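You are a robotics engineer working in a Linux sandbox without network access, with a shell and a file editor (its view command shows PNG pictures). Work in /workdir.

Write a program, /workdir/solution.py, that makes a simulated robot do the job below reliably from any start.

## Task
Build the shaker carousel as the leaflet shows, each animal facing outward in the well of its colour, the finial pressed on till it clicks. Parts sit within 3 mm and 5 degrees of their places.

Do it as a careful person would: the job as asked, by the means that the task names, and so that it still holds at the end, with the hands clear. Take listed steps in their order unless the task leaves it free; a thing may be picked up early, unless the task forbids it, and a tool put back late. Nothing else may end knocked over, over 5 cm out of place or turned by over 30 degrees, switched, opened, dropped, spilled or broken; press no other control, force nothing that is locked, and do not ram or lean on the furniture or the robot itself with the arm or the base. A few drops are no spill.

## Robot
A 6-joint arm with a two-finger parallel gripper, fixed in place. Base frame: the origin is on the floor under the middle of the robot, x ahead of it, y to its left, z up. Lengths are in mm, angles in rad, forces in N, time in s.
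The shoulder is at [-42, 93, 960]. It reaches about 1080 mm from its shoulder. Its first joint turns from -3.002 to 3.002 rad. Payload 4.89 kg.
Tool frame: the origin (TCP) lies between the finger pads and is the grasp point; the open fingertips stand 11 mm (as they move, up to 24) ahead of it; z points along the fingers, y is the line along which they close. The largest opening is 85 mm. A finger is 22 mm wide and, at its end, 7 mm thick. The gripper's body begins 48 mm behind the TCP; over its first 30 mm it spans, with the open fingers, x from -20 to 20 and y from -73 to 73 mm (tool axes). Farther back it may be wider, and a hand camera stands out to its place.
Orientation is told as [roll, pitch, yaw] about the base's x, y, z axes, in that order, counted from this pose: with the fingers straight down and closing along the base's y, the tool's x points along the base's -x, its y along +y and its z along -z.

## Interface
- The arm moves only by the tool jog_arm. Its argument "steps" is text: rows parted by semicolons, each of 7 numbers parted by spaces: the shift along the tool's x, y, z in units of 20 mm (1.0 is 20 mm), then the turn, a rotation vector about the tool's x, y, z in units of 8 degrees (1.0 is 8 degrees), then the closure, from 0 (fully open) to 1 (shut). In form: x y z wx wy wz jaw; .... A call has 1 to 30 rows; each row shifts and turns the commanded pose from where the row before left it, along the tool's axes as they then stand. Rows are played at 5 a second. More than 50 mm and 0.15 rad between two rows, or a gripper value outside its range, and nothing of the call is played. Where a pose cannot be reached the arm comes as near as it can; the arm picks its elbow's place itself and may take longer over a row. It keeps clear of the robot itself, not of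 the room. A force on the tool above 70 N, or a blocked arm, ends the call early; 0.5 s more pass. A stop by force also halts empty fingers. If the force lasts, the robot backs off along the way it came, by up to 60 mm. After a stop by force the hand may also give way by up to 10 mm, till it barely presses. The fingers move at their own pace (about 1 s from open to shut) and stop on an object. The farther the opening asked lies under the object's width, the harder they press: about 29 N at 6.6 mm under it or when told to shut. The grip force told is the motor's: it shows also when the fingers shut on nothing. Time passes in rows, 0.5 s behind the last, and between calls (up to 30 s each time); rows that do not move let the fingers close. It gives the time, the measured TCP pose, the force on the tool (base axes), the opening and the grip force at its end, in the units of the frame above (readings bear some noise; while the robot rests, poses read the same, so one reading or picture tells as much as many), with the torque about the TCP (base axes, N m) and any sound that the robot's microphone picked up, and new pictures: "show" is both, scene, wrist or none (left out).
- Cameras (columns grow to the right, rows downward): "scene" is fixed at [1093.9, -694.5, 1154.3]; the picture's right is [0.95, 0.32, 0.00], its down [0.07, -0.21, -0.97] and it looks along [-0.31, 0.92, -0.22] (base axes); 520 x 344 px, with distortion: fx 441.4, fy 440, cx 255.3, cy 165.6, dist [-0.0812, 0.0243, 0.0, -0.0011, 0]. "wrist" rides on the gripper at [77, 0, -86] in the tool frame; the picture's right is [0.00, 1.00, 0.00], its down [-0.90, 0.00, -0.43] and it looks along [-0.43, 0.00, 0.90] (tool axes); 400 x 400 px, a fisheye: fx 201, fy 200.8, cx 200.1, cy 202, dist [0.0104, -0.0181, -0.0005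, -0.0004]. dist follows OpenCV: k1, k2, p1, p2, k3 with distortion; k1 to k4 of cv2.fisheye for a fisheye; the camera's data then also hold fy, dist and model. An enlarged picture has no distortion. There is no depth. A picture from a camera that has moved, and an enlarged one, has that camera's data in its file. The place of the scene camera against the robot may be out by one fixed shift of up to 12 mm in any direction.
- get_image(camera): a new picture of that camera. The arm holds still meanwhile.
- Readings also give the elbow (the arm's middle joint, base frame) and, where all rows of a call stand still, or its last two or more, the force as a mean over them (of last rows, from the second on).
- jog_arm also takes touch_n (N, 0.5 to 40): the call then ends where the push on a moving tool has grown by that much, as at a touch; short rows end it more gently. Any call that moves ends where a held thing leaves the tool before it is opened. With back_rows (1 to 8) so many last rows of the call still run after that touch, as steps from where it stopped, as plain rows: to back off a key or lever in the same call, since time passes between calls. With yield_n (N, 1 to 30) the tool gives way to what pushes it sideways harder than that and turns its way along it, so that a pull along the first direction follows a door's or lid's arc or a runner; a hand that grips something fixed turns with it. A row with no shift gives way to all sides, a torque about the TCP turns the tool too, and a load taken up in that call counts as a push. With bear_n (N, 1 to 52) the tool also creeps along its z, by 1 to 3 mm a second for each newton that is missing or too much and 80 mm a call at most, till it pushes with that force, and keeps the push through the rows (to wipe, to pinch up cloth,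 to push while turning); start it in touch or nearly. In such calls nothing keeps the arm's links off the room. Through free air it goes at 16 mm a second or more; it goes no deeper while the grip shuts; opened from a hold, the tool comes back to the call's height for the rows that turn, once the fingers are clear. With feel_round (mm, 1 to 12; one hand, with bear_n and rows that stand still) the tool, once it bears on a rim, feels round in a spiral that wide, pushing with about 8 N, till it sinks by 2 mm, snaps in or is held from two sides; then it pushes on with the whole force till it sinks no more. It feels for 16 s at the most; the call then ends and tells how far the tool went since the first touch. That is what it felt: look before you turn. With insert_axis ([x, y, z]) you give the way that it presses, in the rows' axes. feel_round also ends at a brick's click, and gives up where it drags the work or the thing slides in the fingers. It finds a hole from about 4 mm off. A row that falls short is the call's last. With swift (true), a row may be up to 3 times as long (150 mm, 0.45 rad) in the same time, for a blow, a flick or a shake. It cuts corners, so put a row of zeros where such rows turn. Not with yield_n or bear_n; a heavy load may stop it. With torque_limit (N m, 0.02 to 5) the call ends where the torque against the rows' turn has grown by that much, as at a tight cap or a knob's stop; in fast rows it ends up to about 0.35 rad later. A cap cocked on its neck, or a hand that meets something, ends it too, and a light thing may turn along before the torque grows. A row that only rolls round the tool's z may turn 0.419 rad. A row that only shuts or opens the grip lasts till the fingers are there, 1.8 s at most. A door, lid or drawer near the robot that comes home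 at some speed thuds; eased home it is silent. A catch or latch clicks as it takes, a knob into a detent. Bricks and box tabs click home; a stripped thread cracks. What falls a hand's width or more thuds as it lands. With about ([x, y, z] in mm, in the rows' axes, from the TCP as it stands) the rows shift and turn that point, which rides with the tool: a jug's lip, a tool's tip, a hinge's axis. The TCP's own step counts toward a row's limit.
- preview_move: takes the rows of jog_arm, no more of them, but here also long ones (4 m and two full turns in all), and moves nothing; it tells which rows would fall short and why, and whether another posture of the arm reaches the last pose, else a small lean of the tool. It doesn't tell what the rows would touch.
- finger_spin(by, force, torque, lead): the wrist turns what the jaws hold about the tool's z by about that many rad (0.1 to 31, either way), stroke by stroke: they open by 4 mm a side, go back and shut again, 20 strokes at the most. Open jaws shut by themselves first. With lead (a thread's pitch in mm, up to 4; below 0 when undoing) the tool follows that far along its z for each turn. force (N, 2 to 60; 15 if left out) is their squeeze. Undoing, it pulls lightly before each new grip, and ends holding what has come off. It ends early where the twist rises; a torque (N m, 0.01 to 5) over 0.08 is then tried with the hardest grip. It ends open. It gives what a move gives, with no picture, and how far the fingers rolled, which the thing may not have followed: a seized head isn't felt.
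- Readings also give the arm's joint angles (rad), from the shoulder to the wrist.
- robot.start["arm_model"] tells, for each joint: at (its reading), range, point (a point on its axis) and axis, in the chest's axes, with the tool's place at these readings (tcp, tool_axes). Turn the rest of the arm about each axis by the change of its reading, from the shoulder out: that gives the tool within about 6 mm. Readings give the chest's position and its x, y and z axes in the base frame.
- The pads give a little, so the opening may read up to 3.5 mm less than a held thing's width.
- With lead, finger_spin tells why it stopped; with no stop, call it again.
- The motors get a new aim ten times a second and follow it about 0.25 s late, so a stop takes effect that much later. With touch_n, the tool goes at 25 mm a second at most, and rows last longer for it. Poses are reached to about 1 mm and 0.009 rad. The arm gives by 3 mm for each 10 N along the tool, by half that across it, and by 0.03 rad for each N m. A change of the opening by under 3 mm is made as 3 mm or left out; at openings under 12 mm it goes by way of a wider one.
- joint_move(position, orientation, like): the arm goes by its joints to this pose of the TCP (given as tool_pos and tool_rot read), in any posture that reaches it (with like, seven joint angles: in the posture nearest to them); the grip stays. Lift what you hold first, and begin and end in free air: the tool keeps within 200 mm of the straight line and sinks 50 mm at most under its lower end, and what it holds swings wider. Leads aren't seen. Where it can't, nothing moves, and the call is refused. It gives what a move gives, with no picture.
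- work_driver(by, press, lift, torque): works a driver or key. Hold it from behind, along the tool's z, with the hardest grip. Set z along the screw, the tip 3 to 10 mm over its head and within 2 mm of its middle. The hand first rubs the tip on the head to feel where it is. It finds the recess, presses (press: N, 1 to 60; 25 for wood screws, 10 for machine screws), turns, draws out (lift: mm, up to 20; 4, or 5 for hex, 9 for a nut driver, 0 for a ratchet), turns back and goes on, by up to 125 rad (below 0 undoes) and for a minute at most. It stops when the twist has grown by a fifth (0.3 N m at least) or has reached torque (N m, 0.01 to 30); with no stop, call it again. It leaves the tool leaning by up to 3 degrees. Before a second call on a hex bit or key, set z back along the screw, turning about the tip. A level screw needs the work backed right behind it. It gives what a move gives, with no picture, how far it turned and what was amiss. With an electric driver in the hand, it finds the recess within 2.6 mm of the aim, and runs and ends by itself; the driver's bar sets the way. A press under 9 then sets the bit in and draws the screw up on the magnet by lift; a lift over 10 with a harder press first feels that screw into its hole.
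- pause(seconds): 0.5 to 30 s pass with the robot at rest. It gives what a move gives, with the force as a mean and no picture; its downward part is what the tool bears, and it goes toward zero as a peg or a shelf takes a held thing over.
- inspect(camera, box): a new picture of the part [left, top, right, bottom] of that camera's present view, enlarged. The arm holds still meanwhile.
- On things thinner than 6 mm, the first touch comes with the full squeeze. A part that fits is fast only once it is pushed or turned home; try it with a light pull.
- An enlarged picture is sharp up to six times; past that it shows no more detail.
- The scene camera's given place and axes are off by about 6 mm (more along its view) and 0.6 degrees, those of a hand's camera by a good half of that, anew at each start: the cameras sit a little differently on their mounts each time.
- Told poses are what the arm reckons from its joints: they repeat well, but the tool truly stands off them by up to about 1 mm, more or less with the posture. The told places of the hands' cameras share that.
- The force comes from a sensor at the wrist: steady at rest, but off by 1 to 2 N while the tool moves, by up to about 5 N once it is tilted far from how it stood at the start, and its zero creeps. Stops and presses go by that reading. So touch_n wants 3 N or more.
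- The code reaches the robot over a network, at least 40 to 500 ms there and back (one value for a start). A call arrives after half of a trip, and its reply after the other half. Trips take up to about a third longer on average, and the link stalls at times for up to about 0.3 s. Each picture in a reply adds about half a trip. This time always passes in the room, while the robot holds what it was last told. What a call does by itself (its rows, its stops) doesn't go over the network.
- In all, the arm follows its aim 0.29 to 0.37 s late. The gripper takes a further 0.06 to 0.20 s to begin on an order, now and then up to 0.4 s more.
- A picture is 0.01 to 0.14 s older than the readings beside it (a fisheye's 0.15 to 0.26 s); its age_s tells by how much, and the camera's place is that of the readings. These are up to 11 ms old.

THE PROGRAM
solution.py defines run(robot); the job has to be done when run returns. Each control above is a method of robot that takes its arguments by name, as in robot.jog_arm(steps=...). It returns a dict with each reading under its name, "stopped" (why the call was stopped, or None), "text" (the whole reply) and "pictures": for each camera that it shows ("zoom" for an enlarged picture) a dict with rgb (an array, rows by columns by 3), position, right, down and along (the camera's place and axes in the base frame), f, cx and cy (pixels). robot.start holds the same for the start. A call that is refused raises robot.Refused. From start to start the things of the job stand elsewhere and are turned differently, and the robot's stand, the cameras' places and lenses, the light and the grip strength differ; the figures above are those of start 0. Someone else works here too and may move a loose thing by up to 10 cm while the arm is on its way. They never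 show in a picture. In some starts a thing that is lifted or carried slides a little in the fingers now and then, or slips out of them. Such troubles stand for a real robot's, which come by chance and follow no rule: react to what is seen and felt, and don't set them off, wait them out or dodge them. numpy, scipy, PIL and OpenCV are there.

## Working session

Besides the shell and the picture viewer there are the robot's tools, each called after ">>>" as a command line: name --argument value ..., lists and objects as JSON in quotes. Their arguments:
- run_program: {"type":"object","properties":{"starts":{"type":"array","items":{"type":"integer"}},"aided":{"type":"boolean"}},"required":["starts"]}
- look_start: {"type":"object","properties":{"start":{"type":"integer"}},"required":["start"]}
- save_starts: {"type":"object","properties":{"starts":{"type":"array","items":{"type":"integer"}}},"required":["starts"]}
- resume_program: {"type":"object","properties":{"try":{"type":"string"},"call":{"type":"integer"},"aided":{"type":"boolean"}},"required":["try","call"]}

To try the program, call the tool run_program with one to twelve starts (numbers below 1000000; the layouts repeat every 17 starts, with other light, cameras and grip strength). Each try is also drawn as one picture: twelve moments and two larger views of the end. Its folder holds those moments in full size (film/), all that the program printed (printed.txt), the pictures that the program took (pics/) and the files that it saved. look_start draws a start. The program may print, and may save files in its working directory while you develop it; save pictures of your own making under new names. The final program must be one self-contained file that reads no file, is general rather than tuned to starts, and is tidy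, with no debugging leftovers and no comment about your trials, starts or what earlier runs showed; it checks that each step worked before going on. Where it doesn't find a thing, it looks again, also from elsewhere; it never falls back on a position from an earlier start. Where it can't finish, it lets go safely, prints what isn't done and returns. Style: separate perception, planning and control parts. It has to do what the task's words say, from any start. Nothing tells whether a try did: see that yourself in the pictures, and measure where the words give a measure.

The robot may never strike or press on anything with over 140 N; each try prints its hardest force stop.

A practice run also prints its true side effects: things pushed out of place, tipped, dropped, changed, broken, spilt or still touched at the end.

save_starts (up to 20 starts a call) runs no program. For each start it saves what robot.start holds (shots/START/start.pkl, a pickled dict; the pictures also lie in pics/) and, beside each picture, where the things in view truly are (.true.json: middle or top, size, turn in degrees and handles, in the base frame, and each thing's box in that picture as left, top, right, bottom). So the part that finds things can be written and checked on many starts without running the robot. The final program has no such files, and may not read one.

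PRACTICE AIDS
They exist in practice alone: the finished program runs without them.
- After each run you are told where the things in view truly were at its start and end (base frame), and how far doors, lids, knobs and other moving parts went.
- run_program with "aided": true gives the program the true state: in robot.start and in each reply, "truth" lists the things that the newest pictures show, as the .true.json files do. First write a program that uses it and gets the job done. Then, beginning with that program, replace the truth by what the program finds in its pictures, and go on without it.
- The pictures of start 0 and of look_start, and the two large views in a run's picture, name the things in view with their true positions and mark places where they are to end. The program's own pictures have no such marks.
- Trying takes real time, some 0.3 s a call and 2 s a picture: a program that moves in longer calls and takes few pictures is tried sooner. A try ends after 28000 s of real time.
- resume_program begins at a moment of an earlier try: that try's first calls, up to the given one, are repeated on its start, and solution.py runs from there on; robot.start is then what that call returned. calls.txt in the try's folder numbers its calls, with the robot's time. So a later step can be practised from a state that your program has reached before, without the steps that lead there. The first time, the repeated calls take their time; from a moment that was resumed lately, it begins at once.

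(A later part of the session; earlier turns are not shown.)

```bash
cd /workdir; sed -n 470,960p solution.py
```

```text
FINGERS_DOWN = np.diag([-1.0, 1.0, -1.0])


def tool_axes(yaw, lean=0.0):
    """Fingers down, then leant towards the heading yaw; the camera is on the side away from it."""
    return turn(yaw * UP) @ turn([0, -lean, 0]) @ FINGERS_DOWN


def fingertip(opening):
    """How far the fingertips stand ahead of the TCP."""
    return np.sqrt(57.5 ** 2 - (opening / 2 - 5.7) ** 2) - 33


@lru_cache(None)
def hand(opening):
    """The gripper without its camera, in the tool frame."""
    gap, tip = opening / 2, fingertip(opening)
    boxes = [Box([-20, -42, -100], [20, 42, -47]), Box([-38, -38, -200], [38, 38, -95]),
             Box([-56, -20, -120], [-30, 20, -80])]
    for side in (1, -1):
        boxes += [Box([-11, side * gap, tip], [11, side * (gap + 7.5), tip - 7]),
                  Box([-11, side * gap, tip - 7], [11, side * (gap + 14), tip - PAD_LENGTH]),
                  Box([-19, side * gap, tip - PAD_LENGTH], [19, side * (gap + 15), tip - 58]),
                  Box([-15, side * (gap + 15), tip - 43], [15, side * (gap + 34), tip - 58]),
                  Box([-20, side * gap * 0.75, tip - 58], [20, side * (63 + opening / 8), -82])]
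    return Shape(boxes)


CAMERA = Shape([Box([35, -15, -125], [96, 15, -79])])


@dataclass
class Posture:
    swing: float
    pitch: float                        # of the wrist
    bend: float
    roll: float
    span: float                         # from the shoulder to the wrist
    joints: np.ndarray                  # their places, from the elbow on

    @property
    def angles(self):
        return np.array([self.swing, self.pitch, self.bend, self.roll])

    @property
    def room(self):
        """How far the arm is from the nearest of its limits: 0 is at the limit, 1 is a safe margin."""
        rooms = [2.95 - abs(self.swing), 1.63 - abs(self.pitch - 0.275), 1.27 - abs(self.bend - np.pi / 2),
                 3.05 - abs(self.roll)]
        return min(min(rooms) / 0.05, (816 - self.span) / 8, (self.span - 290) / 8)


class Linkage:
    """The arm's joints, elbow up."""

    UPPER_ARM, FOREARM, SIDESTEP, WRIST, TOOL = 425.0, 392.0, 134.0, 100.0, 242.0
    THICKNESS = 50.0

    def __init__(self, start):
        self.shoulder = np.array(start["chest position"]) + start["arm_model"]["point"][0]

    def bearing(self, point):
        return azimuth(point - self.shoulder)

    def radius(self, point):
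        return norm((point - self.shoulder)[..., :2])

    def point(self, bearing, radius, height):
        return np.append((self.shoulder + radius * heading(bearing))[:2], height)

    def solve(self, pose):
        x, _, z = pose[:3, :3].T
        wrist = pose[:3, 3] - self.TOOL * z - self.shoulder
        swing = azimuth(wrist) - np.arcsin(min(self.SIDESTEP / norm(wrist[:2]), 1))
        ahead, side = heading(swing), heading(swing + np.pi / 2)
        link = unit(np.cross(z, side))
        knuckle = wrist - self.WRIST * link
        span = np.hypot(knuckle @ ahead, knuckle[2])
        rise = np.arctan2(knuckle[2], knuckle @ ahead) + np.arccos(np.clip(
            (span ** 2 + self.UPPER_ARM ** 2 - self.FOREARM ** 2) / (2 * span * self.UPPER_ARM), -1, 1))
        elbow = self.UPPER_ARM * (np.cos(rise) * ahead + np.sin(rise) * UP)
        joints = self.shoulder + [elbow, knuckle - self.SIDESTEP * side, knuckle, wrist]
        return Posture(swing, np.arctan2(link[2], link @ ahead), np.arccos(side @ z),
                       np.arctan2(np.cross(x, link) @ z, -link @ x), span, joints)

    def reaches(self, pose, room=1.0):
        return self.solve(pose).room > room

    @staticmethod
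    def axes(swing, pitch, bend, roll):
        side = heading(swing + np.pi / 2)
        link = np.cos(pitch) * heading(swing) + np.sin(pitch) * UP
        z = np.cos(bend) * side + np.sin(bend) * np.cross(side, link)
        x = -np.cos(roll) * link - np.sin(roll) * np.cross(z, link)
        return np.column_stack([x, np.cross(z, x), z])

    def sweep(self, first, last):
        """Poses from one to the other, swinging about the arm's stand, the wrist within its range."""
        angles = [self.solve(pose).angles for pose in (first, last)]
        places = [np.array([self.bearing(p), self.radius(p), p[2]]) for p in (first[:3, 3], last[:3, 3])]
        count = int(max(norm(last[:3, 3] - first[:3, 3]) / 15, np.abs(angles[1] - angles[0]).max() / 0.1)) + 2
        return [frame(self.point(*place), self.axes(*turns))
                for place, turns in zip(np.linspace(*places, count), np.linspace(*angles, count))]


# ======================================================================================================
# Perception: fitting shapes to pictures
# ======================================================================================================

def camera_pose(picture):
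    axes = np.column_stack([picture["right"], picture["down"], picture["along"]])
    return frame(picture["position"], Rotation.from_matrix(axes).as_matrix())


def hidden(points, eye, screens):
    """Which points lie behind one of the screens, each a shape with its pose."""
    result = np.zeros(len(points), bool)
    rays = unit(points - eye)
    for shape, pose in screens:
        middle = apply(pose, shape.middle) - eye
        near = ~result & (norm(np.cross(rays, middle)) < shape.reach)
        if near.any():
            local = inverse(pose)
            result[near] = shape.hides(apply(local, points[near]), apply(local, eye))
    return result


class Mount:
    """The pose of the hand's camera in the tool frame: as told, and as calibrated."""

    def __init__(self, told):
        self.told = self.pose = told


class View:
    """An undistorted picture from the hand's camera."""

    DIRECTIONS = 8

    def __init__(self, picture, tool, mount, opening):
        self.rgb, self.tool, self.mount, self.opening = picture["rgb"], tool, mount, opening
        self.focal, self.centre = picture["f"], np.array([picture["cx"], picture["cy"]])
        self.size = np.array(self.rgb.shape[1::-1])
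        self.image = cv2.GaussianBlur(np.sqrt(self.rgb.astype(np.float32) / 255), (0, 0), 0.8)

    @property
    def pose(self):
        return self.tool @ self.mount.pose

    @property
    def eye(self):
        return self.pose[:3, 3]

    def project(self, points):
        seen = apply(inverse(self.pose), points)
        return seen[..., :2] / np.maximum(seen[..., 2:], 1) * self.focal + self.centre

    def ray(self, pixels):
        plane = (pixels - self.centre) / self.focal
        return np.concatenate([plane, np.ones_like(plane[..., :1])], -1) @ self.pose[:3, :3].T

    def at_height(self, pixels, height):
        rays = self.ray(pixels)
        return self.eye + rays * (height - self.eye[2]) / rays[..., 2:]

    def scale(self, point):
        """Pixels for each mm at a point."""
        return self.focal / max((point - self.eye) @ self.pose[:3, 2], 20)

    def shows(self, points, screens=()):
        pixels = self.project(points)
        inside = ((pixels > 3) & (pixels < self.size - 4)).all(1)
        return inside & ~hidden(points, self.eye, [(hand(self.opening), self.tool), *screens])

    def colours(self, points):
        x, y = np.clip(np.round(self.project(points)).astype(int), 0, self.size - 1).T
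        return self.rgb[y, x].astype(float)

    def outline(self, shape, pose, screens=()):
        """The edges of a shape that this picture shows: points, their pixels and the normals there."""
        points, tangents = shape.outline(apply(inverse(pose), self.eye))
        points, tangents = apply(pose, points), tangents @ pose[:3, :3].T
        seen = self.shows(points, screens)
        pixels = self.project(points[seen])
        along = unit(self.project(points[seen] + 0.1 * tangents[seen]) - pixels)
        return points[seen], pixels, along[:, ::-1] * [1, -1]

    @cached_property
    def edge_maps(self):
        """At half size, for each direction: how clearly an edge runs square to it."""
        small = self.image[::2, ::2]
        dx, dy = cv2.Sobel(small, -1, 1, 0) / 8, cv2.Sobel(small, -1, 0, 1) / 8
        maps = np.array([norm(dx * c + dy * s) for c, s in circle(2 * self.DIRECTIONS)[:self.DIRECTIONS]], np.float32)
        maps = (maps - np.roll(maps, self.DIRECTIONS // 2, 0)) / (maps.max(0) + 0.025)
        return np.array([cv2.GaussianBlur(edges, (0, 0), 0.9) for edges in maps])

    def slide(self, pixels, normals, reach):
        """The shift of an outline, of up to reach pixels, that lays it best on edges, and how well."""
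        half = int(min(reach / 2, 70)) + 1
        maps = np.pad(self.edge_maps, ((0, 0), (half, half), (half, half)))
        directions = np.round(azimuth(normals.T) / np.pi * self.DIRECTIONS).astype(int) % self.DIRECTIONS
        votes = np.zeros((2 * half + 1, 2 * half + 1), np.float32)
        for (x, y), direction in zip(np.round(pixels / 2).astype(int), directions):
            votes += maps[direction, y:y + len(votes), x:x + len(votes)]
        y, x = np.unravel_index(votes.argmax(), votes.shape)
        return 2 * np.array([x - half, y - half]), votes.max() / (len(pixels) + 30)

    def sample(self, pixels):
        return cv2.remap(self.image, pixels.astype(np.float32), None, cv2.INTER_LINEAR, borderMode=cv2.BORDER_REPLICATE)

    def support(self, pixels, normals):
        """How well an outline lies on edges that run its way: about 0.5 for a good fit."""
        crosswise, lengthwise = (norm(self.sample((pixels + way)[None]) - self.sample((pixels - way)[None]))
                                 for way in (normals, normals[:, ::-1] * [1, -1]))
        return float(np.sum((crosswise - lengthwise) / (np.hypot(crosswise, lengthwise) + 0.03)) / (len(pixels) + 10))

    def match(self, pixels, normals, reach):
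        """For each point, how far along its normal the nearest clear edge lies, and how clear it is."""
        steps = np.arange(-reach - 1, reach + 1.01, 0.5)
        line = pixels[:, None] + steps[:, None] * normals[:, None]
        along = normals[:, None, ::-1] * [1, -1]
        profile = sum(self.sample(line + side * along) for side in (-1.5, 0, 1.5)) / 3
        slope = norm(profile[:, 2:] - profile[:, :-2])
        before, here, after, steps = slope[:, :-2], slope[:, 1:-1], slope[:, 2:], steps[2:-2]
        merit = np.minimum(here, 0.08) * (here >= before) * (here > after) * np.exp(-0.85 * (steps / reach) ** 2)
        best = np.arange(len(pixels)), merit.argmax(1)
        bend = before[best] - 2 * here[best] + after[best] - 1e-9
        offsets = steps[best[1]] + 0.25 * np.clip((before[best] - after[best]) / bend, -2, 2)
        return offsets, np.clip((here[best] - 0.008) / 0.03, 0, 1) * (merit[best] > 0)


@dataclass
class Edges:
    """An outline matched to a picture. Gaps are in mm; moving a point along its pull closes its gap."""
    points: np.ndarray
    pulls: np.ndarray
    normals: np.ndarray
    gaps: np.ndarray
    weights: np.ndarray
    grain: float

    @classmethod
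    def find(cls, view, shape, pose, screens, reach, offset):
        """Offset, in mm along the picture's axes, is where the outline is expected; reach is how far off it."""
        points, pixels, normals = view.outline(shape, pose, screens)
        if len(points) < 12:
            return None
        scale = view.scale(apply(pose, shape.middle))
        gaps, weights = view.match(pixels + offset * scale, normals, max(2.0, reach * scale))
        pulls = np.column_stack([((view.project(points + 0.1 * axis) - pixels) * normals).sum(1)
                                 for axis in np.eye(3)]) / 0.1 / scale
        return cls(points, pulls, normals, gaps / scale + normals @ offset, weights, max(0.25, 0.7 / scale))

    def motion(self, pivot):
        """How the gaps close with a shift of the points and a turn about the pivot."""
        return np.hstack([self.pulls, np.cross(self.points - pivot, self.pulls)])


def solve_gaps(matches, motions, strayed, slack, reach, play):
    """Robust least squares. Each picture may also be off by about play mm, as the arm's readings are."""
    count = len(slack)
    stiffness = 1 / np.concatenate([slack, np.full(2 * len(matches), play)]) ** 2
    strayed = np.append(strayed, np.zeros(2 * len(matches)))
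    step = np.zeros(len(stiffness))
    for tolerance in (3 * reach, reach / 2, reach / 3, reach / 3):
        normal, pull = np.diag(stiffness), -stiffness * strayed
        for index, (edges, motion) in enumerate(zip(matches, motions)):
            rows = np.hstack([motion, np.kron(np.eye(len(matches))[index], edges.normals)])
            misses = (edges.gaps - rows @ step) / max(tolerance, edges.grain)
            weights = edges.weights / (1 + misses ** 2) ** 2 / edges.grain ** 2 * 150 / (len(rows) + 150)
            normal, pull = normal + rows.T @ (rows * weights[:, None]), pull + rows.T @ (edges.gaps * weights)
        step = np.linalg.solve(normal, pull)
    return step[:count], step[count:].reshape(-1, 2)


@dataclass
class Fit:
    pose: np.ndarray
    support: float                      # how well the outline lies on edges, in the worst picture


def best_of(fits):
    return max(fits, key=lambda fit: fit.support)


GLIMPSED, SEEN, CLEARLY_SEEN = 0.24, 0.3, 0.42      # the least support of an outline for that
STANDS = np.array([20, 20, 0.3, 1e-4, 1e-4, 0.5])
FALLEN = np.array([10, 10, 1.5, 0.2, 0.2, 0.4])
PROPPED = np.array([10, 10, 10, 0.2, 0.2, 0.4])
IN_HAND = np.array([3, 3, 1, 0.1, 0.1, 0.15])
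ON_CAROUSEL = np.array([10, 10, 0.5, 0.004, 0.004, 0.3])


def refine(shape, pose, views, screens=(), slack=STANDS, reaches=(2.0, 1.5, 1.0, 0.8, 0.6, 0.6)):
    """Moves a shape till its outline lies on the pictures' edges. Slack: how freely, in mm and rad."""
    strayed, offsets = np.zeros(6), np.zeros((len(views), 2))
    for reach in reaches:
        matches = [Edges.find(view, shape, pose, screens, reach, offset) for view, offset in zip(views, offsets)]
        if any(edges is None for edges in matches):
            return Fit(pose, 0.0)
        motions = [edges.motion(pose[:3, 3]) for edges in matches]
        step, offsets = solve_gaps(matches, motions, strayed, slack, reach, 0.3 if len(views) > 1 else 0.01)
        pose = shifted(turned_about(pose, pose[:3, 3], step[3:]), step[:3])
        strayed += step
    supports = []
    for view, offset in zip(views, offsets):
        _, pixels, normals = view.outline(shape, pose, screens)
        supports.append(view.support(pixels + offset * view.scale(pose[:3, 3]), normals) if len(pixels) else 0.0)
    return Fit(pose, min(supports))


def search(shape, guesses, view, screens=(), reach=12.0, slack=STANDS, tries=4):
    """The best fit in one picture from several guesses, each of which may lie up to reach mm aside."""
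    ranked = []
    for pose in guesses:
        _, pixels, normals = view.outline(shape, pose, screens)
        middle = apply(pose, shape.middle)
        shift, score = view.slide(pixels, normals, reach * view.scale(middle))
        ranked.append((score, shifted(pose, view.at_height(view.project(middle) + shift, middle[2]) - middle)))
    ranked.sort(key=lambda entry: -entry[0])
    return best_of(refine(shape, pose, [view], screens, slack) for _, pose in ranked[:tries])


def track(shape, likely, others, view, screens, slack):
    """The fit of a thing that probably has one of the likely poses, but may be off them or near one of the others."""
    near = best_of(refine(shape, pose, [view], screens, slack, (1.0, 1.0, 0.8, 0.6, 0.6)) for pose in likely)
    loose = [refine(shape, pose, [view], screens, slack, (4, 3, 2, 1.5, 1, 0.8, 0.6, 0.6)) for pose in likely]
    far = best_of([*loose, search(shape, [*likely, *others], view, screens, 5, slack, 2 + len(others) // 8)])
    return far if far.support > near.support + 0.02 else near


def spun(pose, *angles):
    return [pose @ standing((0, 0, 0), angle) for angle in angles]


def adjust_mount(mount, views, foot):
    """Fits the camera's mount and the foot's place together. Returns the foot's pose."""
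    slack = np.array([30, 30, 3, 4, 4, 4, 0.008, 0.008, 0.008])
    strayed = np.zeros(9)
    for reach in (None, None, 2.5, 2.0, 1.5, 1.0, 1.0, 0.8):
        if reach is None:
            scales = [view.scale(foot[:3, 3]) for view in views]
            offsets = [view.slide(*view.outline(FOOT.shape, foot)[1:], 25 * scale)[0] / scale
                       for view, scale in zip(views, scales)]
        matches = [Edges.find(view, FOOT.shape, foot, (), reach or 2.5, offset) for view, offset in zip(views, offsets)]
        motions = [np.hstack([edges.pulls, -edges.motion(view.eye) @ np.kron(np.eye(2), view.pose[:3, :3])])
                   for view, edges in zip(views, matches)]
        step, offsets = solve_gaps(matches, motions, strayed, slack, reach or 6.0, 0.3)
        foot, mount.pose = shifted(foot, step[:3]), mount.pose @ frame(step[3:6], turn(step[6:]))
        strayed += step
    return foot


def calibrate(mount, views, foot):
    """Corrects the camera's mount from views of the foot from all round. Returns the foot's fit."""
    results = []
    for depth in (0, -5, 5):
        mount.pose = mount.told @ level(depth)
        results.append((refine(FOOT.shape, adjust_mount(mount, views, foot), views, reaches=(0.8, 0.8)), mount.pose))
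    fit, mount.pose = max(results, key=lambda result: result[0].support)
    return fit


# ======================================================================================================
# Perception: a chart of the table
# ======================================================================================================

def hue(rgb):
    """Blue against red, and green against both, on a log scale: the same in light and shade."""
    red, green, blue = np.moveaxis(np.log(np.asarray(rgb, np.float32) + 4), -1, 0)
    return np.stack([blue - red, green - (red + blue) / 2], -1)


def commonest_hue(view, centre, radius):
    """The hue that most of a round patch of the table has."""
    patch = centre + np.vstack([r * circle(int(r)) for r in np.arange(20, radius, 8)]) @ np.eye(3)[:2]
    hues = hue(view.colours(patch[view.shows(patch)]))
    scaled = hues / Sight.HUE_RANGE
    best = scaled[cKDTree(scaled).query_ball_point(scaled, 0.4, return_length=True).argmax()]
    return np.median(hues[norm(scaled - best) < 1], 0)


class Sight:
    """A wide view with its pixels sorted: bare table, something else, or hidden by a known thing."""

    HUE_RANGE = np.array([0.11, 0.045])

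    def __init__(self, view, table_hue, height, screens):
        self.view = view
        rgb = cv2.GaussianBlur(view.rgb.astype(np.float32), (0, 0), 1.0)
        grey = rgb.mean(2)
        even = np.hypot(*np.gradient(np.log(grey + 4))) < 0.035
        alike = even & (norm((hue(rgb) - table_hue) / self.HUE_RANGE) < 1)
        bare = alike & (grey > 0.45 * np.median(grey[alike] if alike.any() else grey))
        for _ in range(2):
            share = cv2.GaussianBlur(bare.astype(np.float32), (0, 0), 20) + 1e-3
            self.light = (cv2.GaussianBlur(rgb * bare[..., None], (0, 0), 20) + 1e-3 * rgb[bare].mean(0)
                          if bare.any() else rgb + 1) / share[..., None]
            bare = alike & (grey > 0.66 * self.light.mean(2))
        labels, _ = ndimage.label(ndimage.binary_opening(bare, np.ones((2, 2))))
        bare = (labels > 0) & (np.bincount(labels.ravel())[labels] > 120)
        coarse = np.stack(np.meshgrid(*(np.arange(1.5, size, 4) for size in view.size)), -1)
        blind = hidden(view.at_height(coarse, height).reshape(-1, 3), view.eye,
                       [(hand(view.opening), view.tool), *screens]).reshape(coarse.shape[:2])
        blind = np.kron(ndimage.binary_dilation(blind, iterations=2), np.ones((4, 4), bool))
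        self.labels = np.dstack([bare & ~blind, ~bare & ~blind]).astype(np.uint8)
        self.tints = rgb / self.light

    def at(self, points):
        """Whether bare table is seen at these points, whether something else is, and its colour."""
        pixels = np.round(self.view.project(points)).astype(int)
        inside = ((pixels >= 0) & (pixels < self.view.size)).all(-1)
        x, y = np.moveaxis(np.clip(pixels, 0, self.view.size - 1), -1, 0)
        return self.labels[y, x, 0] * inside, self.labels[y, x, 1] * inside, self.tints[y, x]


@dataclass
class Blob:
    position: np.ndarray
    radius: float
    height: float
    colour: np.ndarray


class Chart:
    """What several sights show of the table's top: its extent, and where something stands on it."""

    CELL = 2.0

    def __init__(self, sights, height):
        self.sights, self.height = sights, height
        eyes = np.array([sight.view.eye[:2] for sight in sights])
        low, high = eyes.min(0) - 480, eyes.max(0) + 480
        x, y = np.meshgrid(*(np.arange(a, b, self.CELL) for a, b in zip(low, high)))
        self.places = np.dstack([x, y, np.full_like(x, height)])
        bare, other = self.count(self.places)
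        labels, _ = ndimage.label(ndimage.binary_opening(bare > 0, iterations=3))
        top = np.argwhere(labels == np.bincount(labels.ravel())[1:].argmax() + 1)[:, ::-1].astype(np.int32)
        self.table = cv2.fillConvexPoly(np.zeros(x.shape, np.uint8), cv2.convexHull(top), 1) > 0
        self.taken = ndimage.binary_opening(self.table & (bare == 0) & (other > 0), iterations=2)
        self.bare = self.table & (bare > 0)

    def count(self, points):
        """In how many sights these points lie before bare table, and in how many before something else."""
        return np.sum([sight.at(points)[:2] for sight in self.sights], 0)

    @cached_property
    def depths(self):
        return ndimage.distance_transform_edt(self.table) * self.CELL

    def inland(self, points):
        """How far these points are from the table's edge."""
        cells = np.round((points - self.places[0, 0])[..., 1::-1] / self.CELL).astype(int)
        return self.depths[tuple(np.clip(cells, 0, np.array(self.table.shape) - 1).T)]

    def within(self, centre, radius):
        return norm(self.places[..., :2] - centre[:2]) < radius

    def tops(self, places, limit):
        """How high something can be at these places, given where the table shows behind it."""
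        levels = np.arange(4, limit, 4)
        filled = self.count(places[:, None] + levels[:, None] * UP)[0] == 0
        return 2 + 4 * np.cumprod(filled, 1).sum(1)

    def peaks(self, mask, smallest):
        """Places and radii of circles that fill the mask, the largest first."""
        depth = ndimage.distance_transform_edt(mask) * self.CELL
        smooth, found = ndimage.gaussian_filter(depth, 1.5), []
        while depth.max() > smallest:
            cell = np.unravel_index(smooth.argmax(), smooth.shape)
            if depth[cell] > smallest:
                found.append((self.places[cell], depth[cell]))
            spent = self.within(self.places[cell], depth[cell] + 14)
            depth[spent] = smooth[spent] = 0
        return found

    def blob(self, position, radius):
        height = self.tops(position[None], 130)[0]
        ring = 0.4 * min(radius, 20) * circle(8) @ np.eye(3)[:2]
        points = position + np.vstack([ring + UP * share * min(height, 70) for share in (0.25, 0.45, 0.65)])
        colours = np.vstack([tints[other > 0] for _, other, tints in (sight.at(points) for sight in self.sights)])
        return Blob(position, radius, height, np.median(colours, 0) if len(colours) else np.ones(3))


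# ======================================================================================================
# Perception: which part is where
# ======================================================================================================

def colour_gap(colour, paint):
    """How unlike a colour is to a paint, both as shares of the table's colour; up to about 2 is alike."""
    seen, known = hue(150 * np.array([colour, paint]))
```

```bash
cd /workdir; sed -n 960,1420p solution.py
```

```text
    seen, known = hue(150 * np.array([colour, paint]))
    shade = np.log(np.mean(colour) / np.mean(paint)) / 0.2
    return np.hypot(norm((seen - known) / ([0.08, 0.035] + 0.12 * np.abs(known))), shade)


def misfit(blob, part):
    """How unlike a blob of the chart is to a part."""
    wider, taller = blob.radius - 3 - norm(part.shape.skin[0]), blob.height - 18 - part.shape.height
    return colour_gap(blob.colour, part.colour) + min(np.hypot(wider / 4, taller / 20), 2.5)


def lying_poses(part, position, rolls, headings):
    """Poses of a part that lies on its side with its middle over a position."""
    shape, poses = part.shape, []
    centre = shape.skin.mean(0)
    for roll in np.arange(rolls) * 2 * np.pi / rolls:
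        choices = [turn([0, np.pi / 2 + pitch, 0]) @ turn(roll * UP) for pitch in np.linspace(-0.5, 0.5, 41)]
        axes = min(choices, key=lambda axes: ((centre - shape.skin) @ axes[2]).max())
        origin = -axes @ shape.middle * [1, 1, 0] - UP * (shape.skin @ axes[2]).min()
        poses += [standing(position, yaw) @ frame(origin, axes) for yaw in np.arange(headings) * 2 * np.pi / headings]
    return poses


def place_of(part, pose):
    """The point under a part's middle, on the level on which it rests."""
    return np.append(apply(pose, part.shape.middle)[:2], apply(pose, part.shape.sole)[:, 2].min())


def standing_poses(part, position):
    count = {0: 1, 1: 24}.get(part.folds, 8)
    return [standing(position, 2 * np.pi / max(part.folds, 1) * index / count) for index in range(count)]


def perched_poses(part, position):
    """Poses of a part that stands with one side on something low, as on a well's rim."""
    return [turned_about(pose, position + 18 * heading(side), 0.17 * heading(side + np.pi / 2))
            for pose, side in product(standing_poses(part, position), np.arange(6) * np.pi / 3)]


def propped_poses(part, position):
    """Poses of a disc that has fallen on other things."""
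    radius, turns = part.shape.radius, standing_poses(part, position)
    return [raised(pose, height) for pose, height in product(turns, (35, 70))] + [
        raised(turned_about(pose, position, tilt * heading(side)), radius * np.sin(tilt))
        for pose, tilt, side in product(turns[::2], (0.15, 0.3, 0.5, 0.75), np.arange(10) * np.pi / 5)]


def is_upright(pose):
    return tilt_of(pose) < 0.3


USUAL_TABLE_HEIGHT = 740.0              # a first guess; the foot shows the true height


class Bench:
    """What is known of the table and of the things on it."""

    def __init__(self, height):
        self.height, self.hue, self.chart = height, None, None
        self.poses = {}                 # of every part that has been found, and is not in the hand
        self.views = {}                 # the close look on which a loose part's pose rests
        self.last_seen = {}             # where a part was before it went missing
        self.built = []
        self.strangers = np.zeros((0, 3))

    def screens(self, *but):
        return [(part.shape, pose) for part, pose in self.poses.items() if part not in but]

    def points(self, parts):
        return np.vstack([np.zeros((0, 3))] + [apply(self.poses[part], part.shape.skin) for part in parts])

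    def obstacles(self, *but):
        return np.vstack([self.strangers, self.points(part for part in self.poses if part not in but)])

    def leeway(self):
        """Points as high as each loose part, wherever someone may have moved it since it was seen."""
        points = [np.zeros((0, 3))]
        for part in self.loose():
            pose, top = self.poses[part], self.points([part])[:, 2].max()
            rings = [r * circle(int(r / 3)) for r in np.arange(10, 110 + part.shape.reach / 2, 20)]
            points.append(np.insert(np.vstack(rings) + place_of(part, pose)[:2], 2, top, axis=1))
        return np.vstack(points)

    def ground(self, part):
        """The level on which a loose part rests."""
        level = place_of(part, self.poses[part])[2]
        return level if level > self.height + 4 else self.height

    def stands_on_table(self, pose):
        return is_upright(pose) and pose[2, 3] < self.height + 2

    def slack(self, pose):
        """How a loose thing may differ from a guess of its pose."""
        return STANDS if self.stands_on_table(pose) else FALLEN

    def believes(self, fit):
        """Whether a loose part's outline fits well enough; a fallen one shows more edges that are faint."""
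        return fit.support > (SEEN if self.stands_on_table(fit.pose) else GLIMPSED)

    def forget(self, part):
        if part in self.poses:
            self.last_seen[part] = self.poses.pop(part)[:3, 3]
        self.views.pop(part, None)
        self.built = [other for other in self.built if other is not part]

    def loose(self):
        return [part for part in self.poses if part not in self.built]

    def is_seated(self, part):
        """Whether a part is in its seat, even if it does not count as built."""
        return part in self.built or (part.carrier in self.built
                                      and norm((self.poses[part] - self.seat(part))[:3, 3]) < 10)

    def is_astray(self, part):
        """Whether a part rests on the carousel, but not in its seat."""
        distance = norm((place_of(part, self.poses[part]) - self.poses[FOOT][:3, 3])[:2])
        return not self.is_seated(part) and self.ground(part) > self.height and distance < LARGE_TRAY.shape.radius

    def over(self, part):
        """The other parts that a part would meet on its way straight up."""
        own = self.points([part])
        footprint = cKDTree(own[:, :2])

        def overhangs(points):
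            distances, nearest = footprint.query(points[:, :2], distance_upper_bound=1.5)
            return np.sum(points[distances < 1.5, 2] > own[nearest[distances < 1.5], 2] + 12) > 3

        return [other for other in self.poses if other not in (part, FOOT) and (other.is_animal or other.is_disc)
                and overhangs(self.points([other]))]

    def missing(self):
        return [part for part in STEPS if part not in self.poses]

    def gone(self):
        """The loose parts in whose places the chart shows bare table."""
        def is_gone(part):
            middle = apply(self.poses[part], part.shape.middle)
            radius = norm(part.shape.skin[0]) - 4 if is_upright(self.poses[part]) else 6
            return self.chart.bare[self.chart.within(middle, radius)].mean() > 0.15

        return list(filter(is_gone, self.loose()))

    def riders(self, part):
        """The parts that are seated on a part, directly or not."""
        return [rider for other in self.poses if other.carrier is part and self.is_seated(other)
                for rider in [other, *self.riders(other)]]

    def stances(self, part):
        """How a part of the stack may stand: level or, as the small tray may under a one-sided load, tipped."""
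        upright = standing(self.poses[FOOT][:3, 3] + part.storey * UP, yaw_of(self.poses[part]))
        load = sum((rider.seat[:3, 3] for rider in self.riders(part) if rider.carrier is part), np.zeros(3))
        axis = np.cross(UP, upright[:3, :3] @ load)
        if part is SMALL_TRAY and norm(axis) > 30:
            return [upright, turned_about(upright, apply(upright, -17 * UP), 0.06 * unit(axis))]
        return [upright]

    def update(self, part, pose):
        """A part of the stack has been measured anew: its axis is the carousel's, and what it bears goes with it."""
        if tilt_of(pose) < 0.03:
            shift = (pose[:3, 3] - self.poses[FOOT][:3, 3]) * [1, 1, 0]
            self.poses.update({other: shifted(self.poses[other], shift) for other in self.built})
        motion = pose @ inverse(self.poses[part])
        for other in [part, *self.riders(part)]:
            self.poses[other] = motion @ self.poses[other]

    def seat(self, part):
        """Where a part belongs. Both trays and the canopy are turned alike, as on the leaflet."""
        pose = self.poses[part.carrier] @ part.seat
        if part in (SMALL_TRAY, CANOPY):
            pose = pose @ standing((0, 0, 0), yaw_of(self.poses[LARGE_TRAY]) - yaw_of(pose))
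        return pose

    def draw_chart(self, views):
        carousel = [(part.shape, self.poses[part]) for part in self.built if len(self.built) > 1]
        self.chart = Chart([Sight(view, self.hue, self.height, carousel) for view in views], self.height)

    def hue_gaps(self, hues, paint):
        """How unlike these hues are to a paint's; up to about 2 is alike."""
        known = hue(150 * np.array(paint))
        return norm((hues - self.hue - known) / ([0.14, 0.06] + 0.3 * np.abs(known)))

    def hue_gap(self, view, points, paint):
        return self.hue_gaps(np.median(hue(view.colours(points)), 0), paint)

    def wears_its_colour(self, part, pose, view):
        """Whether the part's own colour is seen where it is thought to be."""
        points = apply(pose, part.shape.skin)
        points = points[view.shows(points, [(part.shape, raised(pose, -0.5)), *self.screens(part)])]
        return len(points) > 10 and (part.is_disc or self.hue_gap(view, points, part.colour) < 2.5)

    def turn_by_colour(self, part, pose, view):
        """Of the turns in which a disc's edges look the same, the one that its colours show."""
        def mismatch(turned):
            places = apply(turned, [place for place, _ in part.spots])
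            seen = view.shows(places, self.screens(part, *self.riders(part)))
            gaps = [min(self.hue_gap(view, place + 3 * circle(6) @ np.eye(3)[:2], paint), 5)
                    for place, (_, paint) in zip(places, part.spots)]
            return np.sum(seen * gaps)

        return min((pose @ standing((0, 0, 0), 2 * np.pi * index / part.folds) for index in range(part.folds)),
                   key=mismatch) if part.spots else pose

    def find_disc(self, part, slack=STANDS):
        """The pose of a disc that best fits a round patch of the chart, or None."""
        fits = []
        for place, radius in self.chart.peaks(self.unexplained(6, DECKS), 50):
            if abs(radius - part.shape.radius) < 30:
                rim = place + part.shape.radius * circle(24) @ np.eye(3)[:2]
                view = max((sight.view for sight in self.chart.sights),
                           key=lambda view: view.shows(rim).sum() - norm(view.eye - place) / 100)
                fit = search(part.shape, standing_poses(part, place), view, reach=30, slack=slack, tries=3)
                if fit.support > SEEN:
                    fit.pose[2, 3] = self.height
                    fits.append(Fit(self.turn_by_colour(part, fit.pose, view), fit.support))
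        return best_of(fits).pose if fits else None

    def unexplained(self, margin, parts=PARTS):
        """The taken cells of the chart that none of these parts is known to account for."""
        cells, points = self.chart.taken.copy(), self.points(part for part in parts if part in self.poses)
        if len(points):
            cells[cells] = cKDTree(points[:, :2]).query(self.chart.places[cells][:, :2])[0] > margin
        return cells

    def disc_leads(self, part):
        """Poses near which a disc may be, the likeliest first."""
        found = self.find_disc(part)
        leads = [] if found is None else [found]
        if part in self.last_seen:
            patches = self.chart.peaks(self.unexplained(6, DECKS), 0.45 * part.shape.radius)
            leads += [standing(place) for place, _ in patches if norm((place - self.last_seen[part])[:2]) < 250]
        return leads + ([self.seat(part)] if part.carrier in self.built else [])

    def small_blobs(self):
        cells = self.unexplained(6)
        cells &= ~ndimage.binary_dilation(ndimage.binary_opening(cells, iterations=22), iterations=8)
        return [self.chart.blob(*peak) for peak in self.chart.peaks(cells, 7)]

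    def traces(self, part, disc):
        """Places on a disc where the chart's pictures show a part's colour in place of the disc's, and how clearly."""
        pose, steps = self.poses[disc], np.arange(-disc.shape.radius, disc.shape.radius, 5)
        grid = np.dstack(np.meshgrid(steps, steps, [DECKS[disc]]))
        places = apply(pose, grid)
        points = places.reshape(-1, 3) + min(part.shape.height / 2, 14) * UP
        alike, seen = np.zeros((2, len(points)))
        for view in (sight.view for sight in self.chart.sights):
            shown, hues = view.shows(points, self.screens()), hue(view.colours(points))
            behind, gaps = view.at_height(view.project(points), places[0, 0, 2]), self.hue_gaps(hues, part.colour)
            novel = gaps < self.hue_gaps(hues, disc.colour)
            for spot, paint in disc.spots:
                novel &= (norm(behind - apply(pose, spot)) > 30) | (self.hue_gaps(hues, paint) > gaps + 1)
            alike, seen = alike + shown * novel * np.exp(-gaps ** 2 / 4), seen + shown
        scores = ndimage.gaussian_filter((alike / (seen + 1)).reshape(grid.shape[:2]), 1.2)
        peaks = (scores == ndimage.maximum_filter(scores, 9)) & (scores > 0.15) & (norm(grid) < disc.shape.radius)
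        return zip(places[peaks], scores[peaks])

    def leads(self, parts):
        """Places where small parts may be, each with how badly it fits them: the chart's blobs and, for a part
        that has gone missing, the traces on discs and its own seat."""
        leads = [(blob.position, {part: misfit(blob, part) for part in parts}) for blob in self.small_blobs()]
        for part in filter(self.last_seen.__contains__, parts):
            for disc in filter(self.poses.__contains__, DECKS):
                leads += [(place, {part: 6.5 - 6 * score}) for place, score in self.traces(part, disc)]
            if part.carrier in self.built:
                leads.append((self.seat(part)[:3, 3], {part: 5.0}))
        return leads

    def guess_places(self, refuted, linkage):
        """Puts missing parts on record where they are likeliest to be, for a close look to bear out.
        Refuted lists each part and place that has proved wrong."""
        def is_open(part, place):
            return linkage.radius(place) < 1100 and all(norm(place - at) > 20 for other, at in refuted if other is part)

        def cost(part, place, misfits):
            distance = norm((place - self.last_seen.get(part, place))[:2])
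            return min(misfits.get(part, 9) + np.clip(distance / 100 - 1, 0, 3), 9) if is_open(part, place) else 9

        for disc in [part for part in self.missing() if part.is_disc]:
            pose = next((pose for pose in self.disc_leads(disc) if is_open(disc, pose[:3, 3])), None)
            if pose is not None:
                self.poses[disc] = pose
        parts = [part for part in self.missing() if not part.is_disc]
        leads = self.leads(parts) if parts else []
        costs = np.reshape([cost(part, *lead) for part, lead in product(parts, leads)], (len(parts), len(leads)))
        for row, column in zip(*linear_sum_assignment(costs)):
            if costs[row, column] < 9:
                self.poses[parts[row]] = standing(leads[column][0])

    def mark_strangers(self):
        """Whatever else stands on the table becomes an obstacle, as tall as it may be."""
        cells = ndimage.binary_opening(self.unexplained(16), iterations=5)
        places = self.chart.places[::4, ::4][cells[::4, ::4]]
        tops = self.chart.tops(places, 280)
        self.strangers = np.vstack([places[tops >= z] + z * UP for z in range(0, 280, 10)])

    def shows_intruder(self, view, place):
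        """Whether a picture shows something on the table, close to a place, that is not on record."""
        cells = self.chart.within(place, 95) & ndimage.binary_erosion(self.chart.table, iterations=8)
        places = self.chart.places[cells]
        unknown = Sight(view, self.hue, self.height, self.screens()).at(places)[1] > 0
        if len(self.strangers):
            unknown &= cKDTree(unit(self.strangers - view.eye)).query(unit(places - view.eye))[0] > 0.06
        cells[cells] = unknown
        return ndimage.binary_erosion(cells, iterations=6).any()

    def grounded(self, part, pose, view):
        """One picture tells little of distance: moves a pose along the line of sight till it rests on the table."""
        gap, ray = self.height - place_of(part, pose)[2], apply(pose, part.shape.middle) - view.eye
        return shifted(pose, ray * gap / ray[2]) if abs(gap) < 6 and not is_upright(pose) else pose

    def identify(self, part, place, view):
        """The fit of a loose part near a place, standing or fallen, from a close look; or None."""
        screens, guesses = self.screens(part), standing_poses(part, place)
        fit = search(part.shape, guesses, view, screens, 18, self.slack(guesses[0]))
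        if part.is_disc and fit.support < CLEARLY_SEEN:
            fit = best_of([fit, search(part.shape, propped_poses(part, place), view, screens, 35, PROPPED, 10)])
        elif fit.support < CLEARLY_SEEN or part is FINIAL:
            guesses = lying_poses(part, place, 10 if part.is_animal else 1, 20 if part.is_animal else 36)
            guesses += perched_poses(part, place) if place[2] > self.height + 4 else []
            fallen = search(part.shape, guesses, view, screens, 15 + part.shape.height / 4, FALLEN, 10)
            rolled = [refine(part.shape, pose, [view], screens, FALLEN, (3, 2, 1.5, 1, 0.8, 0.6, 0.6))
                      for pose in spun(fallen.pose, *np.arange(24) * np.pi / 12) if part.is_animal]
            fit = best_of([fit, fallen, *rolled])
        if self.believes(fit) and self.wears_its_colour(part, fit.pose, view):
            return Fit(self.turn_by_colour(part, self.grounded(part, fit.pose, view), view), fit.support)
        return None

    def cross_check(self, part, pose, views, ground):
        """The fit, not below the ground, on which two close looks agree; or None."""
        screens = self.screens(part)
        fit = refine(part.shape, pose, views, screens, self.slack(pose) * [1, 1, 2, 1, 1, 1],
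                     (5, 4, 3, 2, 1.5, 1, 0.8, 0.6, 0.6))
        agreed = self.believes(fit) and all(self.wears_its_colour(part, fit.pose, view) for view in views)
        return fit if agreed and place_of(part, fit.pose)[2] > ground - 6 else None


# ======================================================================================================
# Planning
# ======================================================================================================

@dataclass
class Load:
    part: Part
    pose: np.ndarray                    # in the tool frame
    opening: int                        # of the fingers when they took it
    taken_at: np.ndarray                # the tool's pose then, from the point of the table under the part
    support: float = 0.5                # how well its outline fitted when it was last measured

    @property
    def is_secure(self):
        """Whether the pads still reach the part's grip."""
        nearest = apply(self.pose, np.outer(self.part.grip[:2], UP))[:, 2].min()
        return nearest < fingertip(self.part.grip[2])


@dataclass
class Transfer:
    grasp: np.ndarray                   # the tool's pose in the part's frame
    opening: int                        # of the fingers on the way in and out


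@dataclass
class Target:
    """Where a part may be put: poses, each with a cost."""
    goals: list
    base: Part = None                   # what it will stand on, if not the table
    steepest: float = np.pi             # how far the hand may lean from the part's axis


def grasp_on(part, pose, direction, lean, ground):
    """The tool's pose in a part's frame that lays the pads on its grip, or None where the ground is in the way."""
    low, high, width = part.grip
    sine, tip = abs(np.sin(lean)), fingertip(width)
    aside, back = np.clip(15 * lean, -5, 5), 10 * sine
    axes = tool_axes(direction, lean)
    height = low + back * np.cos(lean) + (PAD_WIDTH / 2 - abs(aside)) * sine
    grasp = frame(height * UP - axes @ [aside, 0, tip - back], axes)
    corners = apply(pose @ grasp, [[side * PAD_WIDTH / 2, 0, tip] for side in (1, -1)])
    grasp = shifted(grasp, max(ground + 2 - corners[:, 2].min(), 0) * pose[2, :3])
    return grasp if apply(inverse(grasp), (high - 1) * UP)[2] < tip - 4 else None


def pinch_at(point, width, yaw, lean, ground):
    """The tool's pose that takes a low point between the pads, or None where the ground is in the way."""
    aside, axes = np.clip(15 * lean, -5, 5), tool_axes(yaw, lean)
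    depth = (point[2] - ground - 2 - (PAD_WIDTH / 2 - abs(aside)) * abs(np.sin(lean))) / np.cos(lean)
    return frame(point - axes @ [aside, 0, fingertip(width) - min(depth, 15)], axes) if depth > 3 else None


def retreat(tool):
    """Poses that lead back along the fingers, as from under a rim, and then up."""
    return [shifted(tool, rise * UP - back * tool[:3, 2])
            for back, rise in ((12, 0), (25, 0), (40, 0), (40, 35), (40, 70), (40, 110))]


class Planner:
    """Finds viewpoints, grasps and routes on which hand, arm and load keep clear of everything known."""

    FAR = 30.0                          # clearances beyond this are not told apart
    CRUISE = 125.0                      # over the table: above any loose part, even one that has been moved
    SHOVE = 60.0                        # how far a part is pushed out of a tight place
    LEANS = np.array([0, 0.17, 0.35, 0.52, 0.7, 0.87, 1.0, 1.13, 1.3, 1.57])

    def __init__(self, linkage, bench):
        self.linkage, self.bench = linkage, bench
        self.failures = []              # tool poses at which a grasp has failed

    def clearances(self, tool, opening, points, load=None):
        """How far the robot and its load stay from the points, and how far from the table."""
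        joints = self.linkage.solve(tool).joints
        bodies = [hand(opening), CAMERA]
        lowest = min(apply(tool, body.skin)[:, 2].min() for body in bodies)
        if load:
            lowest = min(lowest, apply(tool @ load.pose, load.part.shape.skin[::3])[:, 2].min())
        arm_lowest = joints[:, 2].min() - self.linkage.THICKNESS
        gap, tall = self.FAR, points[points[:, 2] > arm_lowest - self.FAR]
        for start, end in zip(joints, joints[1:]):
            share = np.clip((tall - start) @ (end - start) / norm(end - start) ** 2, 0, 1)
            gap = (norm(tall - start - share[:, None] * (end - start)) - self.linkage.THICKNESS).min(initial=gap)
        local = apply(inverse(tool), points[points[:, 2] > lowest - self.FAR])
        near = local[(np.abs(local[:, 1]) < 90 + self.FAR) & (np.abs(local[:, 0] - 20) < 80 + self.FAR)]
        for box in (box for body in bodies for box in body.solids):
            gap = box.distance(near).min(initial=gap)
        if load:
            local, shape = apply(inverse(load.pose), local), load.part.shape
            beside, beyond = norm(local[:, :2]) - shape.radius, np.abs(local[:, 2] - shape.middle[2]) - shape.middle[2]
            gap = np.maximum(beside, beyond).min(initial=gap)
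        return gap, min(lowest, arm_lowest) - self.bench.height

    def is_clear(self, tool, opening, points, load=None):
        """Whether there is room to travel through this pose."""
        gap, height = self.clearances(tool, opening, points, load)
        return gap > 18 and height > self.CRUISE

    def is_free(self, tool, opening, points, load=None):
        return self.linkage.reaches(tool, 2.0) and self.is_clear(tool, opening, points, load)

    def aloft(self, pose, height):
        """The pose raised to a height, and drawn in as far as the arm's reach needs."""
        pose = raised(pose, max(height - pose[2, 3], 0))
        inward = -heading(self.linkage.bearing(pose[:3, 3]))
        choices = (shifted(pose, step * inward) for step in range(0, 200, 8))
        return next((choice for choice in choices if self.linkage.solve(choice).span < 808), pose)

    def route(self, start, goal, opening, load=None):
        """Legs from start to goal: up, across as low as is safe, and down. None if there is no way."""
        points = self.bench.obstacles()
        for height in np.arange(min(start[2, 3], goal[2, 3]), self.bench.height + 520, 20):
            ends = self.aloft(start, height), self.aloft(goal, height)
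            path = [self.aloft(pose, 0) for pose in self.linkage.sweep(*ends)]
            if (all(self.linkage.reaches(pose, 0.2) for pose in path)
                    and all(self.is_clear(pose, opening, points, load) for pose in path[1:])):
                path = self.lowered(path, min(start[2, 3], goal[2, 3]), opening, load) if load else path
                return [path[:1], path[1:], [goal]]
        return None

    def lowered(self, path, limit, opening, load):
        """A path brought down towards a height as far as the things under it allow, so that nothing falls far."""
        points = np.vstack([self.bench.obstacles(), self.bench.leeway()])

        def room_below(pose):
            drop = 0
```

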